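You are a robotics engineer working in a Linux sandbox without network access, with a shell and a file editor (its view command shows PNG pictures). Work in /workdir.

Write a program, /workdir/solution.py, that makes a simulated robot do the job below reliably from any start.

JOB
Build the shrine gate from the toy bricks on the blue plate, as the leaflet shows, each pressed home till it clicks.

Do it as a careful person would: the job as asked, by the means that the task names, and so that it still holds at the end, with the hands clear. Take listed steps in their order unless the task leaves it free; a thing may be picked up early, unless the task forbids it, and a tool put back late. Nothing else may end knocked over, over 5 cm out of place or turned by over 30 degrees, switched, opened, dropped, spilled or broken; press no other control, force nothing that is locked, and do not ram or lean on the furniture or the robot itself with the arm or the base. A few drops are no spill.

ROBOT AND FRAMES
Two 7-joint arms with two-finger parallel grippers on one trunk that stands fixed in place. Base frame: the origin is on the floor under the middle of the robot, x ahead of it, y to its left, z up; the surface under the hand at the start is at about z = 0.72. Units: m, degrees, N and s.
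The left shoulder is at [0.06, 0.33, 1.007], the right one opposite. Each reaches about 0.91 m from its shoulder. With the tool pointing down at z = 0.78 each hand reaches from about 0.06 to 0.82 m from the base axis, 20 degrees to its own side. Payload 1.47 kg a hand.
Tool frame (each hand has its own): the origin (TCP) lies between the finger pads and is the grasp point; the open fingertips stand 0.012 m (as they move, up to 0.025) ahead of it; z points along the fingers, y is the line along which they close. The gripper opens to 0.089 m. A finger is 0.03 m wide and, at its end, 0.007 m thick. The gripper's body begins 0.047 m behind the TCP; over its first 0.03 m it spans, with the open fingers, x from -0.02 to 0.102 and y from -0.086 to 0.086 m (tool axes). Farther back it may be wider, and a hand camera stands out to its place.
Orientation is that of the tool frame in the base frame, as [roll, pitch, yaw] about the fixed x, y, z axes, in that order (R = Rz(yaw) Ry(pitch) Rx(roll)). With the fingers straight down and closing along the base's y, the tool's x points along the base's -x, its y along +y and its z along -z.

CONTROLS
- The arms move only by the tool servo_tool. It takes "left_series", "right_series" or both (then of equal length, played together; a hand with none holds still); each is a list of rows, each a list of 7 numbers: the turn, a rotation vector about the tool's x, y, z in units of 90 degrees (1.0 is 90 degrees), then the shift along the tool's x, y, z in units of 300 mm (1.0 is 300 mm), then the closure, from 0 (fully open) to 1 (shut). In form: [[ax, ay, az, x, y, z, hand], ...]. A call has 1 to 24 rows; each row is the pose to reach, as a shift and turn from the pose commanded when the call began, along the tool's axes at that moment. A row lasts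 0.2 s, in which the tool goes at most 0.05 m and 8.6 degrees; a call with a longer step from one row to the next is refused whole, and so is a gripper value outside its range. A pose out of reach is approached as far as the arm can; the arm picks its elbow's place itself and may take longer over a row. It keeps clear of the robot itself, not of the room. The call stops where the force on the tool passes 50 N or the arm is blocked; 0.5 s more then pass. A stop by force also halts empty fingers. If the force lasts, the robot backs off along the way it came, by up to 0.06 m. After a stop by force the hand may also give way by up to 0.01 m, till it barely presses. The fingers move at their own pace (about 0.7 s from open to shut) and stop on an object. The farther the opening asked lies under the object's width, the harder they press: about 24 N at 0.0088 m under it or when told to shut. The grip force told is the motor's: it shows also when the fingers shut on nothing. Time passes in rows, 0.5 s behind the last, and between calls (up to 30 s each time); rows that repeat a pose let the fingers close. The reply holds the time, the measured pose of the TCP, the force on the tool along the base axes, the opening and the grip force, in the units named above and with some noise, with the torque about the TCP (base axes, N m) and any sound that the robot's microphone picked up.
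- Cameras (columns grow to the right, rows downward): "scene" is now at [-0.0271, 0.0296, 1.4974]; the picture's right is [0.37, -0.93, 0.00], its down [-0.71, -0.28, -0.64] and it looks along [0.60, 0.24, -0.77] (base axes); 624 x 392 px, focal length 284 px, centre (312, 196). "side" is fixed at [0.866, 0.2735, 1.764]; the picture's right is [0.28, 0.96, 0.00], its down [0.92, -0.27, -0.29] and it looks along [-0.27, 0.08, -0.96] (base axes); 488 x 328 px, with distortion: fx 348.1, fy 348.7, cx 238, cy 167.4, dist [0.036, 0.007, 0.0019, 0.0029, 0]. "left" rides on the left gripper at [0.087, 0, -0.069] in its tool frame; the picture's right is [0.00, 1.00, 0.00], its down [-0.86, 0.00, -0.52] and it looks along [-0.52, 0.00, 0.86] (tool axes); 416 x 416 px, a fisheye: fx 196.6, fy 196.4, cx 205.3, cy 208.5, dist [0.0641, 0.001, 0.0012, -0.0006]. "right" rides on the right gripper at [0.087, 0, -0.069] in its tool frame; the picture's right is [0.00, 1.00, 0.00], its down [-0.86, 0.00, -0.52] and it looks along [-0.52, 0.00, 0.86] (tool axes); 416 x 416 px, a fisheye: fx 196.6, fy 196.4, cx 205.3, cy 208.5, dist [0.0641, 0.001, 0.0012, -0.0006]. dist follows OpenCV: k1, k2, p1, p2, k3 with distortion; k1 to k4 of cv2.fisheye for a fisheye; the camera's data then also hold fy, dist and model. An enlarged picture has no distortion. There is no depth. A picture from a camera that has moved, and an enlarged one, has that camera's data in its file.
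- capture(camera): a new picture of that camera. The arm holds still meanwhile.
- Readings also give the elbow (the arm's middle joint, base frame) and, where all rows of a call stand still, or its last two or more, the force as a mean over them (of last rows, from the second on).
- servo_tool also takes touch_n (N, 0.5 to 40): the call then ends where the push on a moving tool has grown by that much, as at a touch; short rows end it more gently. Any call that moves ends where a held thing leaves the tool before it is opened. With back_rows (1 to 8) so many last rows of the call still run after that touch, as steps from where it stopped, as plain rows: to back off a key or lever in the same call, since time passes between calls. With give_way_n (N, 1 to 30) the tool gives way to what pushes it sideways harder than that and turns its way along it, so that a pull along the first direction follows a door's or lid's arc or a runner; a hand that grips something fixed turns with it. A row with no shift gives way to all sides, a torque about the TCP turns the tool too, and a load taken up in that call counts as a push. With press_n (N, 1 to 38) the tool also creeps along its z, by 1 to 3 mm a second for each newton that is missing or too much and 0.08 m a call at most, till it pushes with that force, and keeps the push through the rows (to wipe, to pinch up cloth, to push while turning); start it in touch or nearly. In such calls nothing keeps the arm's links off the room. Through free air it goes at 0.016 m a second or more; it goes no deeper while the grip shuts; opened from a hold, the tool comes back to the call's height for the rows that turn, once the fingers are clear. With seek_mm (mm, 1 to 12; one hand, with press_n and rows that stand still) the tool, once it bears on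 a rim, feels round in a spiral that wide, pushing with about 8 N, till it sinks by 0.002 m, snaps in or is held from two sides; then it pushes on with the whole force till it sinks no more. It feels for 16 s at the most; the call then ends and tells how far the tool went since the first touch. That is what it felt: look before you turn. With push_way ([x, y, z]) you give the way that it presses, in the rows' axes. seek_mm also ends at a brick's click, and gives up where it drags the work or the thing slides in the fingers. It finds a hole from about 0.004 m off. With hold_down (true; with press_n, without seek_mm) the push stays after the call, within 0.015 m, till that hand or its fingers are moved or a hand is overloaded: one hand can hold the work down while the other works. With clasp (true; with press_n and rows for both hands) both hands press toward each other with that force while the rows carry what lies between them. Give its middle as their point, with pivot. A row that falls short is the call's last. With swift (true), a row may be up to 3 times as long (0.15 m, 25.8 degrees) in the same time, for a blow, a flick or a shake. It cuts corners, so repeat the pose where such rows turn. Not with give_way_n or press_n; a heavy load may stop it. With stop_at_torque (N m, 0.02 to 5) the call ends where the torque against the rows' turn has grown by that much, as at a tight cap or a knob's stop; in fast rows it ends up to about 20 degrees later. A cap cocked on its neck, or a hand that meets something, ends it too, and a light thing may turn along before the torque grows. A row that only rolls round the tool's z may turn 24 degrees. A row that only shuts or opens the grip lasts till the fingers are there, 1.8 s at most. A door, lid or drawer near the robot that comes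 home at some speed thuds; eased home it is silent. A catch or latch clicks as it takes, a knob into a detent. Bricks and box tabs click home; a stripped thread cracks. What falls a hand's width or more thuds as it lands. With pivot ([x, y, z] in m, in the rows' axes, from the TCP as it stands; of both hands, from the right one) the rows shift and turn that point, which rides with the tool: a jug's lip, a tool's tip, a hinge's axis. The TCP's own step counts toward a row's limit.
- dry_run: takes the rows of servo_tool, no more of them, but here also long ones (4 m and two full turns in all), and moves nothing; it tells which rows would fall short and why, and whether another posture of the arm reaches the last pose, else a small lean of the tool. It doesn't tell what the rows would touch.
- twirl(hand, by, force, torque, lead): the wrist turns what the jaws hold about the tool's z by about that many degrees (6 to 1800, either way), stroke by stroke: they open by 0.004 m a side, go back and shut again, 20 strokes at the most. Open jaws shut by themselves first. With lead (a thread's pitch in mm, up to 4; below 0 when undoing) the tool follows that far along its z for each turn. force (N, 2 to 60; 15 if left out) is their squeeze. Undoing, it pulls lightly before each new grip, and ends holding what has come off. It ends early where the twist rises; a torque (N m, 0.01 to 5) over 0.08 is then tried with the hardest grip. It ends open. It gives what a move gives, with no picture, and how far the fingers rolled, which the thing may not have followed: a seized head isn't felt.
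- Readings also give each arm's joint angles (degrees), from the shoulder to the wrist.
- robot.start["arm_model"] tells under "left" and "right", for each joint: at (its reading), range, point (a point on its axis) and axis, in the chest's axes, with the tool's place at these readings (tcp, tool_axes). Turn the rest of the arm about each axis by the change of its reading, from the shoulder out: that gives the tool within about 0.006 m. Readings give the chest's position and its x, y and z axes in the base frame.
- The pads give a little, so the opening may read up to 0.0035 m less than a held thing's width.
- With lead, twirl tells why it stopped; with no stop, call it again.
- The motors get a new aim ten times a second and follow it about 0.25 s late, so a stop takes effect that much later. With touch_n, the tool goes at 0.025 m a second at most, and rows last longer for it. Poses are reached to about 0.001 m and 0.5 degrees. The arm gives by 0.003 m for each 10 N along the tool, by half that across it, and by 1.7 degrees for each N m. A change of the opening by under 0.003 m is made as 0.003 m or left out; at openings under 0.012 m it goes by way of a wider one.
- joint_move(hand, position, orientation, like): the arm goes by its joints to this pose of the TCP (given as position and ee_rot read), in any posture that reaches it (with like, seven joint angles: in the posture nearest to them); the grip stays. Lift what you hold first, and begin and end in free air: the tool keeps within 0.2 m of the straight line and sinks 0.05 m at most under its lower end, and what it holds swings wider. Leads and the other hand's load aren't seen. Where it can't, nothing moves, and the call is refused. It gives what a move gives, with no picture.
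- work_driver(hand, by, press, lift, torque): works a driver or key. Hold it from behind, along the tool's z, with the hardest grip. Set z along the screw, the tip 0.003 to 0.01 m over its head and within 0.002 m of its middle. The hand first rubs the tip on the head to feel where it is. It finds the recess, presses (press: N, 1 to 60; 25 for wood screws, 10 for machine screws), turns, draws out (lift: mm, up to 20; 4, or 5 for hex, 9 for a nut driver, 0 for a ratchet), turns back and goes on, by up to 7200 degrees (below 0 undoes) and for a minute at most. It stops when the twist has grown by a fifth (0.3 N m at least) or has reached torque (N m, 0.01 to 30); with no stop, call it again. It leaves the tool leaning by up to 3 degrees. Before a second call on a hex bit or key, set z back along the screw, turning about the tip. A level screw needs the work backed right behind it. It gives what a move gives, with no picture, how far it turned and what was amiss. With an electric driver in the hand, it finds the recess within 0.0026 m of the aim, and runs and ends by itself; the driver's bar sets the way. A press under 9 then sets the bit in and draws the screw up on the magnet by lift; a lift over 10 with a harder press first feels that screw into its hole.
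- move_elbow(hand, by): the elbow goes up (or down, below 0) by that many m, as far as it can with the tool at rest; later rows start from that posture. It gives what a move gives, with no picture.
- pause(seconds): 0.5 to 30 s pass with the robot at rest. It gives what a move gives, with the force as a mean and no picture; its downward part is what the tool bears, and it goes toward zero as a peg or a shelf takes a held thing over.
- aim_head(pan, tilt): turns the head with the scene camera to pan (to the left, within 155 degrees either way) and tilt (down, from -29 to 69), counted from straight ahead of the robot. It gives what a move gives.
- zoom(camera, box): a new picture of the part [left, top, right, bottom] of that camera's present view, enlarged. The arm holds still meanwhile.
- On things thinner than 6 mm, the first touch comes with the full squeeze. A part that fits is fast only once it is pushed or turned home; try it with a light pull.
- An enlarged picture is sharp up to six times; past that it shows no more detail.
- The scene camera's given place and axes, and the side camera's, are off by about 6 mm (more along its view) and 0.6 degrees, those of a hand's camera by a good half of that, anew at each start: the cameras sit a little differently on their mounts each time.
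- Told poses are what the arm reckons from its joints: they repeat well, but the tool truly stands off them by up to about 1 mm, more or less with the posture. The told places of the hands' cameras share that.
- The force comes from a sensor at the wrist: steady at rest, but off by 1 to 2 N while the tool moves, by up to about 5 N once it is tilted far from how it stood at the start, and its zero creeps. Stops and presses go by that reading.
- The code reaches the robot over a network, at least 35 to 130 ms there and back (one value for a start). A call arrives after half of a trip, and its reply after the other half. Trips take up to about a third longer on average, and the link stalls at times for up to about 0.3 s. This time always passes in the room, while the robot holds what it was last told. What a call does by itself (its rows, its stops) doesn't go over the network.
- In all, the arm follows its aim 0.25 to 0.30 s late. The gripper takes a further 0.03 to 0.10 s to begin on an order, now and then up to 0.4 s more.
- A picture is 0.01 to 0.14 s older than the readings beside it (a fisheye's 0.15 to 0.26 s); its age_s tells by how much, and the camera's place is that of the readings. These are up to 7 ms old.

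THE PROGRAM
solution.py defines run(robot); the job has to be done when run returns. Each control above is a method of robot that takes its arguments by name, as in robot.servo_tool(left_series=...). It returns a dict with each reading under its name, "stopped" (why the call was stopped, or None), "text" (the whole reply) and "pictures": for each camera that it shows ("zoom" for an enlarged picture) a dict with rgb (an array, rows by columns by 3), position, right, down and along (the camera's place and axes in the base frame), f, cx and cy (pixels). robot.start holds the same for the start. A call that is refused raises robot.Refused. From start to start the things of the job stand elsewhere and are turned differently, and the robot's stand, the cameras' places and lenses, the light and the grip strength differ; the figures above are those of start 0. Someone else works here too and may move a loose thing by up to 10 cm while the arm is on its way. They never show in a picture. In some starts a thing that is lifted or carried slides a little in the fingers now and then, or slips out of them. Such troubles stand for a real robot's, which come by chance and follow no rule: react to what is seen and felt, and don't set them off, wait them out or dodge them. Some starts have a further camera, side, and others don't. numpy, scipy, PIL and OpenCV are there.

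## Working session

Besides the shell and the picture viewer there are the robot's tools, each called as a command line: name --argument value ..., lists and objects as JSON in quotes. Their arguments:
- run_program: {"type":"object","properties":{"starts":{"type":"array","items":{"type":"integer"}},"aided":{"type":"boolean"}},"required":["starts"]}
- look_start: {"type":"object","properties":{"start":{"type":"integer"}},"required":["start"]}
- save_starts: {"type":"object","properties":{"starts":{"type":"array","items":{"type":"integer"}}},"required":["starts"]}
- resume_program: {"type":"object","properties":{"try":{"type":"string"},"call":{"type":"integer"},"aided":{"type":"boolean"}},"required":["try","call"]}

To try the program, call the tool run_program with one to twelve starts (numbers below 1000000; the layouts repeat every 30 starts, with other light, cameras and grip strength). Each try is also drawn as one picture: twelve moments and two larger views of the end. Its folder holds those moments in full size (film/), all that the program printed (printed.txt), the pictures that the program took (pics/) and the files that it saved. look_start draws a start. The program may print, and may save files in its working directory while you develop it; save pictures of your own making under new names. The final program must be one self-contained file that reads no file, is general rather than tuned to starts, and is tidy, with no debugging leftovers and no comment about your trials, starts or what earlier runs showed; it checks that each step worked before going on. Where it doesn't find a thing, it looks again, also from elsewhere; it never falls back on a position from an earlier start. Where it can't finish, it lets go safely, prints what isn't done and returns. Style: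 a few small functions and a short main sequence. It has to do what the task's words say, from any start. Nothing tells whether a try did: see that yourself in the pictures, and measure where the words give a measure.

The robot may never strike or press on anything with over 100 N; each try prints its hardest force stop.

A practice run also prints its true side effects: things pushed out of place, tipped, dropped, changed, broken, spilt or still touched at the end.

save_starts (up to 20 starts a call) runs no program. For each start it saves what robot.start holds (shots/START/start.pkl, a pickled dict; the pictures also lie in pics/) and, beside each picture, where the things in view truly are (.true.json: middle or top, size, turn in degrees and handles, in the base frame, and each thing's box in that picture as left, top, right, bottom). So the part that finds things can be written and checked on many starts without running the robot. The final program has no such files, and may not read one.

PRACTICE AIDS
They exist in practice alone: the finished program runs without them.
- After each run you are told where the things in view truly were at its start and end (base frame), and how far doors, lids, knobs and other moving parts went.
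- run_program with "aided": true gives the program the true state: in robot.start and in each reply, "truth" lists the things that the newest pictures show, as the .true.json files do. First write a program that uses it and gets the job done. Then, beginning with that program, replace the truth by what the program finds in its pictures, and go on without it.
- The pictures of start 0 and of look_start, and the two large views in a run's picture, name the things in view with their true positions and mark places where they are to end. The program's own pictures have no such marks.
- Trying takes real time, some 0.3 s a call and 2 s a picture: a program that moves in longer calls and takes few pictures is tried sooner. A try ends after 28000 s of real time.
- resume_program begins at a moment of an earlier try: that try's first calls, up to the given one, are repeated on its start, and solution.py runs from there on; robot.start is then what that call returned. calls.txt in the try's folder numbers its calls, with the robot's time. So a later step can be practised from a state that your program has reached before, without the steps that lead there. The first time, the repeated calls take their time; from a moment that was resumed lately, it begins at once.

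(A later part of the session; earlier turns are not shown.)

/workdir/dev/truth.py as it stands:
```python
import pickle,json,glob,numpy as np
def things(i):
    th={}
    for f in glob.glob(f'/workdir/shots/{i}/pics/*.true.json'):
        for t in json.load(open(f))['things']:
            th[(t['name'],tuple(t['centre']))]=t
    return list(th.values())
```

```bash
cd /workdir && cat dev/debug.py dev/x_drop.py dev/mk.sh dev/rep.py dev/t28.py dev/show.sh; cat dev/t27.py
```

```text
# ======== debugging layer (development only)
import pickle as _pk, time as _tm, os as _os
np.set_printoptions(precision=2, suppress=True, linewidth=200)
_U = np.array([1e3] * 3 + [1 / DEG] * 3)
class _Proxy:
    def __init__(s, robot):
        s._r = robot; s.start = robot.start; s.Refused = robot.Refused; s.log = []; s.states = []; s.n = 0; s.truth = robot.start.get('truth'); s.time = 0
    def __getattr__(s, name):
        f = getattr(s._r, name)
        def call(**kw):
            r = f(**kw); s.n += 1; s.time = r.get('time', s.time)
            if r.get('pictures'): s.truth = r.get('truth')
            s.log.append((name, kw, r)); s.states.append(_state()); return r
        return call
_P = None; _B = None; _step = None
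_KINDS = [BASE, *LOOSE_KINDS]
def _state():
    b = _B
    if b is None or not hasattr(b, 'eye'): return None
    pc = lambda p: p and (_KINDS.index(p.kind), p.pose.copy())
    return dict(base=b.scene.base, built=len(b.scene.built), loose=[pc(p) for p in b.scene.loose], room=b.scene.room, held=pc(b.held), mount=b.eye.mount, closure=b.arm.closure, opening=b.opening)
_init = Builder.__init__
def _dinit(s, robot):
    global _B
    _B = s; _init(s, robot)
Builder.__init__ = _dinit
def _resume(robot, folder, call, state_at=None):
    start, log, states = _pk.load(open(f'/workdir/{folder}/log.pkl', 'rb'))
    now = robot.start; robot.start = start; b = Builder(robot)
    b.arm.note(now if 'left_position' in now else [r for _, _, r in log[:call] if 'left_position' in r][-1]); b.arm.aim = b.arm.tcp
    st = states[(state_at or call) - 1]; pc = lambda p: p and Piece(_KINDS[p[0]], p[1])
    b.scene.base, b.scene.built, b.scene.loose, b.scene.room = st['base'], LEAFLET[:st['built']], [pc(p) for p in st['loose']], st['room']
    b.held, b.eye.mount, b.arm.closure = pc(st['held']), st['mount'], st['closure']; b.opening = st['opening']
    robot.log, robot.states, robot.n = log[:call], states[:call], call
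    return b
def _say(*a): print(f'[{_P.n} {_P.time:.0f}s]', *a)
def _draw(view, model, M, tag):
    im = cv2.resize(view.rgb.astype(np.uint8), None, fx=2, fy=2, interpolation=cv2.INTER_CUBIC)
    seen, px, n = view.edges(model.at(M))
    for u in px * 2 + .5: cv2.circle(im, tuple(u.round().astype(int)), 1, (0, 255, 0), -1)
    cv2.imwrite(f'ov_{_P.n:03d}_{tag}.jpg', im[..., ::-1])
_support = support
_last = []
def support(views, model, M):
    q = _support(views, model, M)
    _last.append(int(q * 100))
    return q
_polish = polish
def polish(views, model, fit, slack, anchor=None):
    n = len(_last); q, M = _polish(views, model, fit, slack, anchor); del _last[n:]
    _last.append(f'P{q * 100:.0f}'); _draw(views[-1], model, M, 'h' if anchor is not None else 'b'); return q, M
_bf = best_fit
def best_fit(*a):
    n = len(_last); r = _bf(*a); del _last[n:]; _last.append(int(r[0] * 100)); return r
_send = Arm.send
def _dsend(s, poses, **o):
    _send(s, poses, **o); r = _P.log[-1][2]
    if o or s.stopped or r.get('heard') or len(poses) == 1:
        off = ''
        if getattr(_B, "held", None) and _step and _B.scene.base is not None:
            seat = _B.scene.base @ _step.seat; e = inv(seat) @ s.tcp @ _B.held.pose
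            if norm(e[:3, 3]) < 0.03: off = f'off {e[:3, 3] * 1e3} tilt {e[:2, 2] / DEG} yaw {wrap(4 * yaw_of(e)) / 4 / DEG:.1f}'
        _say('   ', o.get('touch_n', 'L' * len(o)), 'z=%.4f' % s.tcp[2, 3], off, 'F', s.force, 'w', s.width, (s.stopped or '').split(':')[-1][:22], r.get('heard') or '')
Arm.send = _dsend
def _wrap(cls, name, post=None, pre=None):
    f = getattr(cls, name)
    def g(s, *a, **k):
        _last.clear(); c = pre(s, *a) if pre else None; t = _tm.process_time()
        try: r = f(s, *a, **k)
        except Setback as e:
            if post: _say(name, 'FAILED', e, _last)
            raise
        if post: _say(name, post(s, c, r, *a), _last, 'cpu %.1f' % (_tm.process_time() - t))
        return r
    setattr(cls, name, g)
_wrap(Eye, 'calibrate', lambda s, c, r, *a: f'rms {r:.2f} {vector_of(s.mount) * _U}')
_wrap(Scene, 'find_base', lambda s, c, r, *a: f'{s.base[:3, 3] * 1e3} {yaw_of(s.base) / DEG:.1f}')
_PU = [1e3, 1 / DEG, 1e3, 1 / DEG, 1 / DEG, 1 / DEG]
def _pp(p): return f"{p.kind.name.replace(' ', '')}({p.pose[0, 3]:.3f},{p.pose[1, 3]:.3f}," + (f"{yaw_of(p.pose) / DEG:.0f})" if p.standing else f"z{p.pose[2, 3]:.3f},up{p.pose[2, :3]})")
_wrap(Scene, 'find_pieces', lambda s, c, r, *a: ' '.join(map(_pp, s.loose)))
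_wrap(Scene, 'trace_of', lambda s, c, r, v, col: f'{col} {r}')
def _fallen(s, c, r, views, kinds):
    if r:
        print('fallen', _P.n, _pp(s.loose[-1]), max(_last))
        for k in (1, 3, 5): _draw(views[k], s.loose[-1].kind.model, s.loose[-1].pose, f'fallen{k}')
    m = max(_last, default=0); _last.clear(); return f'{r} {m}'
_wrap(Scene, 'add_fallen', _fallen)
_wrap(Builder, 'pick', lambda s, c, r, g: f'w {s.arm.width}',
      lambda s, g: _say('PICK', _pp(g.piece), 'polar', to_polar(g.tool) * _PU, 'open', g.opening))
_wrap(Builder, 'feel_height', lambda s, c, r, *a: f'rise {(s.held.pose[2, 3] - c) * 1e3:.2f}', lambda s, *a: s.held.pose[2, 3])
_wrap(Builder, 'sight', lambda s, c, r, *a: f'held {vector_of(s.held.pose @ inv(c[0])) * _U} base {vector_of(inv(c[1]) @ s.scene.base) * _U}',
      lambda s, *a: (s.held.pose.copy(), s.scene.base.copy()))
_wrap(Builder, 'tamp', lambda s, c, r, *a: (print('tamp', len(s.scene.built), _P.n, r, 'clicks', c, s.arm.clicked), r)[1], lambda s, *a: s.arm.clicked)
_wrap(Builder, 'press_on', lambda s, c, r, *a: r or print('miss', len(s.scene.built), _P.n))
def _pre_build(s, st):
    global _step
    _step = st; _say('==== STEP', LEAFLET.index(st), st.kind.name)
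_wrap(Builder, 'build_in', None, _pre_build)
_wrap(Builder, 'put_down', lambda s, c, r, *a: f'{s.scene.loose[-1].pose[:2, 3] * 1e3} polar {to_polar(s.arm.tcp) * _PU}')
_wrap(Builder, 'recover', None, lambda s: print('  recover at', _P.n, 'step', len(s.scene.built)))
_run = run
def run(robot):
    global _P
    _P = _Proxy(robot)
    import sys as _sys
    _o = _sys.stdout; _sys.stdout = open('dbg.txt', 'w', buffering=1)
    try: _run(_P)
    finally:
        _pk.dump((_P.start, _P.log, _P.states), open('log.pkl', 'wb')); _say('end; cpu %.0f' % _tm.process_time())
        _sys.stdout = _o; print(''.join(l[:110].rstrip() + '\n' for l in open('dbg.txt') if not l.startswith('[')), end='')

_rng = None; _dropped = set(); _plan = None
_pick0 = Builder.pick
def _pick1(s, grasp):
    global _rng, _plan
    _pick0(s, grasp)
    if _rng is None:
        _rng = np.random.default_rng(int(s.scene.base[0, 3] * 1e5) + _SEED); _plan = {int(_rng.choice(c)) for c in _GROUPS}
    k = len(s.scene.built)
    if k in _plan and k not in _dropped and s.held.kind is LEAFLET[k].kind:
        _dropped.add(k)
        if _rng.random() < _OVER:
            off = _rng.uniform(-1, 1, 2) * (0.03, 0.03)
            t = pose((*off, _rng.uniform(0.04, 0.07))) @ s.seating_pose(LEAFLET[k]); s.travel(t); how = f'over the gate {off * 1e3}'
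            s.arm.grip(0.06); s.arm.send([s.arm.aim] * 4); s.arm.grip(0)
        else:
            p = to_polar(s.arm.aim); p[0] = np.clip(p[0], 0.5, 0.62); p[1] = np.sign(p[1]) * max(abs(p[1]), 20 * DEG); p[2] = 0.88; p[3] = 0
            s.travel(from_polar(p)); q = p.copy(); q[5] = -_rng.uniform(45, 65) * DEG; q[2] = _rng.uniform(0.84, 0.9); how = 'tilted'
            s.arm.move(from_polar(q)); s.arm.grip(0.06); s.arm.send([s.arm.aim] * 4); s.arm.grip(0); s.arm.move(from_polar(p))
        print('DROP', k, _P.n, how)
        s.check_hold()
Builder.pick = _pick1
_SEED, _OVER, _GROUPS = 0, 0.6, ((2, 3, 4, 5), (6, 10), (7, 8, 9), (11, 12, 13))
_fal0 = Scene.add_fallen
def _fal1(s, views, kinds):
    r = _fal0(s, views, kinds)
    for t in _P.truth or []:
        if t.get('tilt') and 'leaflet' not in t['name'] and 'mallet' not in t['name']: print('   truly', t['name'][:22], t['centre'], t['tilt'])
    return r
Scene.add_fallen = _fal1
#!/bin/bash
cd /workdir
cat src/a_models.py src/b_vision.py src/c_arm.py src/d_scene.py src/e_plan.py src/f_build.py > solution.py
for f in "$@"; do cat dev/$f.py >> solution.py; done
python3 -c "import ast;ast.parse(open('solution.py').read())" && wc -l solution.py
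import sys;sys.path.insert(0,'/workdir/dev')
from t3 import *
U=np.array([1e3]*3+[1/DEG]*3)
KINDS=[BASE,*LOOSE_KINDS]
pal=np.array([(200,170,110),(0,0,255),(255,0,0),(255,255,0),(0,0,0),(130,130,130),(255,255,255)],np.uint8)
T=lambda r:pose(r['left_position'],Rotation.from_euler('xyz',r['left_ee_rot'],degrees=True).as_rotvec())
class Run:
    def __init__(s,name):
        d=pickle.load(open(f'/workdir/runs/{name}/log.pkl','rb'));s.start,s.log=d[:2];s.states=d[2] if len(d)>2 else None
    def reading(s,call): return [r for _,_,r in s.log[:call] if 'left_position' in r][-1]
    def view(s,call,mount=None):
        r=s.reading(call);mount=s.states[-1]['mount'] if mount is None else mount
        return View(list(s.log[call-1][2]['pictures'].values())[0],mount,(GRIPPER_BODY+fingers(r['left_gripper_width'])).at(T(r)).solids)
    def survey(s,call,mount=None,n=3):
        idx=[i+1 for i in range(call) if s.log[i][0]=='capture'][-n:]
        return [s.view(j,mount) for i in idx for j in (i,i+1)]
    def scene(s,call):
        st=s.states[call-1];sc=Scene();sc.base,sc.built,sc.room=st['base'],LEAFLET[:st['built']],st['room']
        sc.loose=[Piece(KINDS[k],p) for k,p in st['loose']];sc.held=st['held'] and Piece(KINDS[st['held'][0]],st['held'][1]);return sc
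def cmap(vs): return pal[np.vectorize(COLOURS.index)(colour_map(vs))][::-1,::-1]
def draw(v,items,k=2):
    im=cv2.resize(v.rgb.astype(np.uint8),None,fx=k,fy=k,interpolation=cv2.INTER_CUBIC)
    for m,M in items:
        seen,px,n=v.edges(m.at(M))
        for u in px*k+(k-1)/2: cv2.circle(im,tuple(u.round().astype(int)),1 if k>1 else 0,(0,255,0),-1)
    return im
def save(ims,cols,out='/workdir/dev/m1.png'):
    h=max(i.shape[0] for i in ims);w=max(i.shape[1] for i in ims);M=np.zeros((h*-(-len(ims)//cols),w*cols,3),np.uint8)
    for k,i in enumerate(ims): M[k//cols*h:,k%cols*w:][:i.shape[0],:i.shape[1]]=i
    cv2.imwrite(out,M[...,::-1])
from rep import *
import glob,os
from multiprocessing import Pool
def methods(views,sc,step,tool):
    out={}
    model=sc.held.model;seatp=(sc.base@step.seat)[:3,3]
    out['old']=(sc.base,sc.held.pose)
    for nm,slack in (('z',(0.01,0.01,0.002,0.003*DEG,0.003*DEG,10*DEG)),('6',(0.01,0.01,0.002,0.4*DEG,0.4*DEG,10*DEG))):
        vs=[copy.copy(v) for v in views]
        for v in vs: v.blockers=v.blockers+model.at(tool).solids
        q,fit=best_fit(vs,sc.gate.at(inv(step.seat)),[raised(sc.base@step.seat,h) for h in (0,-.001,.001)],slack,sc.base@step.seat)
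        lev=level(*fit[:2,3],seatp[2],yaw_of(fit));C=lev@inv(fit)
        vs=[copy.copy(v) for v in views]
        for v in vs: v.pose=C@v.pose
        sl=(0.004,0.001,0.00001,0.03*DEG,0.4*DEG,0.3*DEG)
        qh,found=polish(vs,model,tool,sl,tool)
        out[nm]=(lev@inv(step.seat),inv(tool)@found@sc.held.pose,vector_of(inv(tool)@C@tool)*U,(fit[2,3]-seatp[2])*1e3,q,qh)
    return out
import copy
def f(name):
    R=Run(name);rows=[]
    for i,(n,k,r) in enumerate(R.log):
        st=R.states[i]
        if k.get('touch_n')==2 and st and st['held'] and R.log[i-2][0]=='zoom':
            sc=R.scene(i+1);step=LEAFLET[st['built']];views=[R.view(i-2),R.view(i-1)];tool=T(R.reading(i-1))
            j=i+1;prof=[]
            while R.log[j][0]=='servo_tool' and len(R.log[j][1]['left_series'])==2 and not R.log[j][1].get('touch_n') and len(prof)<7:
                prof.append((R.log[j][2]['left_force'][2],(T(R.log[j][2])@sc.held.pose)[2,3]*1e3-(sc.base@step.seat)[2,3]*1e3));j+=1
                if prof[-1][0]<2.5 and len(prof)>1: break
            tt=T(R.log[i+1][2]);res={}
            for nm,(b,h,*rest) in methods(views,sc,step,tool).items():
                d=(tt@h)[:3,3]-(b@step.seat)[:3,3];res[nm]=(d@tt[:3,:2]*1e3,*rest)
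            rows.append((name,st['built'],i,prof,res))
    return rows
if __name__=='__main__':
    names=[os.path.basename(d) for a in sys.argv[1:] for d in sorted(glob.glob('/workdir/runs/'+a))]
    with Pool(2) as p: rows=sum(p.map(f,names,1),[])
    pickle.dump(rows,open('/tmp/t28.pkl','wb'))
show () 
{ 
    awk -v a=$2 -v b=$3 '{ if (match($0,/^\[[0-9]+/)) n=substr($0,2,RLENGTH-1)+0; if (n>=a && n<=b) print }' runs/$1/dbg.txt | cut -c1-${4:-190}
}
"""kinematic simulation of the recovery of fallen pieces"""
import sys;sys.path.insert(0,'dev')
from t11 import *
def settle(p):
    up=p.pose[2,:3];k=np.argmax(abs(up));face=np.eye(3)[k]*np.sign(up[k]);v=p.pose[:3,:3]@face
    ax=np.cross(v,(0,0,1));M=pose(turn=ax/max(norm(ax),1e-9)*np.arccos(min(1,v[2])))@p.pose
    c=apply(p.pose,(0,0,p.kind.size[2]/2));M[:3,3]+=c-apply(M,(0,0,p.kind.size[2]/2))
    M[2,3]+=TABLE-apply(M,p.kind.model.points)[:,2].min();return Piece(p.kind,M)
def legs(sc,a,b,load):
    st=[a,*route(sc,a,b,load.points[::3]),b]
    tools=[from_polar(p) for u,v in zip(st,st[1:]) for p in np.linspace(to_polar(u),to_polar(v),10)]
    return min(sc.leaflet_gap(forearm(t)) for t in tools),min(forearm(t)[0,2] for t in tools),min(sc.room_at(apply(t,load.points)).min() for t in tools)
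def g(seed):
    rng=np.random.default_rng(seed);lay=rng.choice([i for i in range(30) if i not in (15,) and any('leaf' in t['name'] for t in things(i))])
    sc=scene_of(lay);n=rng.integers(14);t0=time.process_time()
    for st in LEAFLET[:n+1]:
        p=next(p for p in sc.loose if p.kind is st.kind);sc.loose.remove(p)
        if st is not LEAFLET[n]: sc.built.append(st)
    step=LEAFLET[n];kind=step.kind
    for _ in range(500):
        at=(sc.base[:2,3] if rng.random()<.6 else p.pose[:2,3])+rng.normal(0,.05,2)
        face=rng.choice(3,p=[.6,.3,.1] if kind.length<.07 and not kind.sloped else [.65,.35,0]) if kind is not TIE else 1
        turn=[(np.pi/2*rng.choice([-1,1]),0,0),(np.pi,0,0),(0,-np.pi/2,0)][face]
        P=settle(Piece(kind,level(*at,.74,rng.uniform(-np.pi,np.pi))@pose(turn=turn)))
        if clearance(P.pose,kind.model.solids,sc.obstacles())>.003 and sc.room_at(P.model.points).min()>0.005 and norm(at-SHOULDER[:2])<.8: break
    sc.loose.append(P);out=[];now=from_polar((.58,24*DEG,1.03,0,0,-12*DEG));worst=[]
    head=f'{seed} L{lay} {kind.name.split()[1]}{"s"*kind.sloped}{"p"*(kind is TIE)} f{face} r{norm(at-SHOULDER[:2]):.2f} az{azimuth(P.pose[:3,3])/DEG:.0f} gap{clearance(P.pose,kind.model.solids,sc.obstacles(P))*1e3:.0f} room{sc.room_at(P.model.points).min()*1e3:.0f}'
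    res='LOOP'
    for _ in range(6):
        if P.standing: res='ok';break
        gr=grasp_to_fetch(sc,[P])
        if not gr:
            res='NOGRASP';pickle.dump((sc.base,len(sc.built),[(LOOSE_KINDS.index(p.kind),p.pose) for p in sc.loose]),open(f'/tmp/ng{seed}.pkl','wb'));break
        worst.append(legs(sc,now,gr.tool@pose((0,0,-.05)),hand(gr.opening)));sc.loose.remove(P)
        try: T=free_spot(sc,gr.held,gr.opening,gr.tool)
        except Setback: res='NOSPOT';break
        load=hand(gr.opening)+gr.held.model
        worst.append(legs(sc,raised(gr.tool,.05),raised(T,.035),load))
        Q=Piece(kind,T@gr.held.pose);P=settle(Q);sc.loose.append(P)
        worst.append(legs(sc,T@pose((0,0,-.05)),now,hand(gr.opening)))
        a,b=to_polar(gr.tool)*PU,to_polar(T)*PU;tilt=np.degrees(np.arccos(min(1,abs(Q.pose[2,:3]).max())))
        out.append(f"sw{a[3]:.0f}({a[4]:.0f},{a[5]:.0f})>r{b[0]:.0f}({b[4]:.0f},{b[5]:.0f})t{tilt:.0f}")
    w=np.min(worst,0)*1e3 if worst else np.zeros(3)
    return res,len(out),w,f'{head} {res} {" ".join(out)} worst {w.round()} cpu{time.process_time()-t0:.0f}'
if __name__=='__main__':
    with Pool(2) as p: R=p.map(g,range(int(sys.argv[1]),int(sys.argv[2])),1)
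    for res,n,w,line in R:
        if res!='ok' or n>2 or w[0]<65 or w[1]<1070 or w[2]<-45 or len(sys.argv)>3: print(line)
    from collections import Counter
    print(Counter((r[0],r[1]) for r in R))
```

```bash
cd /workdir && cat dev/t11.py dev/t3.py; ls runs | tail -15; cat dev/t28b.py
```

```text
import sys;sys.path.insert(0,'dev')
from t3 import *
from multiprocessing import Pool
PU=np.array([1e3,1/DEG,1e3,1/DEG,1/DEG,1/DEG])
def scene_of(i):
    sc=Scene();big=np.zeros((len(MAP_X),len(MAP_Y)),bool)
    for t in things(i):
        M=level(*t['centre'][:2],TABLE,t['yaw']*DEG);k=[v for n,v in NAMES.items() if n in t['name']]
        if 'blue' in t['name']: sc.base=M
        elif k: sc.loose.append(Piece(k[0],M))
        else: big|=(abs(apply(inv(M),CELLS)[:,:2])<np.array(t['size'][:2])/2).all(1).reshape(big.shape)
    sc.room=(ndimage.distance_transform_edt(~big)-ndimage.distance_transform_edt(big))*CELL
    return sc
def f(i):
    sc=scene_of(i);out=[];t0=time.process_time();minroom=1
    for step in LEAFLET:
        for _ in range(4):
            wanted=[p for p in sc.loose if p.kind is step.kind]
            g=grasp_to_build(sc,wanted,step)
            if g: break
            nb=[p for p in sc.loose if p not in wanted and any(clearance(o.pose,o.kind.model.solids,p.model.points)<0.025 for o in wanted)]
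            g=grasp_to_fetch(sc,wanted) or grasp_to_fetch(sc,nb)
            if not g: return i,out,'FAIL',step.kind.name
            sc.loose.remove(g.piece);T=free_spot(sc,g.held,g.opening,g.tool);P=Piece(g.piece.kind,T@g.held.pose)
            sc.loose.append(P.levelled());a,b=to_polar(g.tool)*PU,to_polar(T)*PU
            out.append(f"{g.piece.kind.name.split()[1]} r{a[0]:.0f} sw{a[3]:.0f} ({a[4]:.0f},{a[5]:.0f})>r{b[0]:.0f} t{np.degrees(np.arccos(min(1,P.pose[2,2]))):.0f}")
        else: return i,out,'LOOP'
        minroom=min(minroom,sc.room_at(apply(g.tool,hand(g.opening).points)).min())
        sc.loose.remove(g.piece);sc.built.append(step)
    return i,'; '.join(out),round(minroom*1e3),round(time.process_time()-t0)
if __name__=='__main__':
    with Pool(2) as p:
        for r in p.imap(f,range(30)): print(*r,flush=True)
import sys,pickle,time;sys.path.insert(0,'dev')
exec(''.join(open(f'src/{f}.py').read() for f in ('a_models','b_vision','c_arm','d_scene','e_plan')))
from truth import things
np.set_printoptions(precision=2,suppress=True,linewidth=170)
def mk(l,mount=np.eye(4),w=0.0887):
    M=np.eye(4);M[:3,:3]=l[4];M[:3,3]=l[3]
    return View(l[1],mount,(GRIPPER_BODY+fingers(w)).at(M).solids)
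NAMES={'grey two':GREY,'red two-by-two':RED,'yellow':YELLOW,'building plate':TIE,'eight brick':LINTEL,'four':RIDGE,'slop':SLOPE}
def compare(loose,T):
    out=[];used=set()
    for t in T:
        k=[v for n,v in NAMES.items() if n in t['name']]
        if not k: continue
        c=[(norm(p.pose[:2,3]-t['centre'][:2]),p) for p in loose]
        d,p=min(c,key=lambda a:a[0])
        if d>0.015 or p.kind is not k[0]: out.append(f"MISS {t['name']} {t['centre']} ({p.kind.name} {d:.3f})");continue
        used.add(id(p));sy=p.kind.symmetry
        out.append(f"{d*1e3:.1f}/{wrap(sy*(yaw_of(p.pose)-t['yaw']*DEG))/sy/DEG:.0f}")
    out+=[f'EXTRA {p.kind.name} {p.pose[:2,3]}' for p in loose if id(p) not in used]
    return ' '.join(out)
if __name__=='__main__':
  ims=[]
  _id=identify
  def identify(*a):
    r=_id(*a);print(f'{a[1][0]}{a[3]*1e3:.0f}x{a[4]*1e3:.0f}:{r[0]:.2f}',end=' ');return r
  for s in (0,31,37,42,53,54):
    log=pickle.load(open(f'runs/008_start{s}/log.pkl','rb'));t0=time.time()
    vs=[mk(l) for l in log];sc=Scene();sc.find_base(vs[:6]);t1=time.time()
    sight=[]
    for v in [vs[1],vs[3],vs[5]]+vs[6:]:
        q,M=match_on_table([v],BASE.model,sc.base,0.012,spread(2*DEG,1*DEG),FREE,keep=1);print(round(q,2),end=' ')
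        if q>.6: sight.append((v,M))
    e=Eye.__new__(Eye);r=e.calibrate(sight,level(*sc.base[:2,3],TABLE,yaw_of(sc.base)))
    print(s,'rms',round(r,2),vector_of(e.mount)*([1e3]*3+[1/DEG]*3));t2=time.time()
    pickle.dump(e.mount,open(f'dev/mount{s}.pkl','wb'))
    vs=[mk(l,e.mount) for l in log[:6]];sc.find_base(vs);sc.find_pieces(vs)
    print('\n ',compare(sc.loose,things(s%30)),round(t1-t0,1),round(t2-t1,1),round(time.time()-t2,1))
    im=np.dstack([np.minimum(sc.room*2000,200).astype(np.uint8)]*3)
    for p in sc.loose: im[footprint(p.model,0)]=(0,0,255)
    im[footprint(sc.gate.at(sc.base),0)]=(255,0,0);ims.append(im[::-1,::-1])
  cv2.imwrite('dev/m1.png',np.vstack([np.hstack(ims[:3]),np.hstack(ims[3:])]))
023_start8
023_start9
024_start10
024_start11
024_start13
025_start104
025_start105
025_start106
025_start107
025_start108
025_start109
025_start110
025_start111
025_start112
025_start114
import pickle,numpy as np
np.set_printoptions(precision=2,suppress=True,linewidth=200)
rows=pickle.load(open('/tmp/t28.pkl','rb'));keys=list(rows[0][4])
for name in sorted({r[0] for r in rows}):
    rr=[r for r in rows if r[0]==name]
    print(name,*[f"{k}: dz {np.mean([r[4][k][2] for r in rr]):.2f}+-{np.std([r[4][k][2] for r in rr]):.2f} rot {np.mean([r[4][k][1][3:5] for r in rr],0)} dx {np.mean([r[4][k][0]-r[4]['old'][0] for r in rr],0)} sd {np.std([r[4][k][0]-r[4]['old'][0] for r in rr],0)} |" for k in keys[1:]])
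miss=np.array([r[3][min(1,len(r[3])-1)][1]>3.65 and min(p[1] for p in r[3])>2 for r in rows])
for k in keys:
    d=np.array([np.linalg.norm(r[4][k][0]) for r in rows])
    print(k,'miss',np.sort(d[miss]).round(1),'\n   hit pct',np.percentile(d[~miss],[50,75,90,95,100]),'auc',(d[miss][:,None]>d[~miss]).mean())
```

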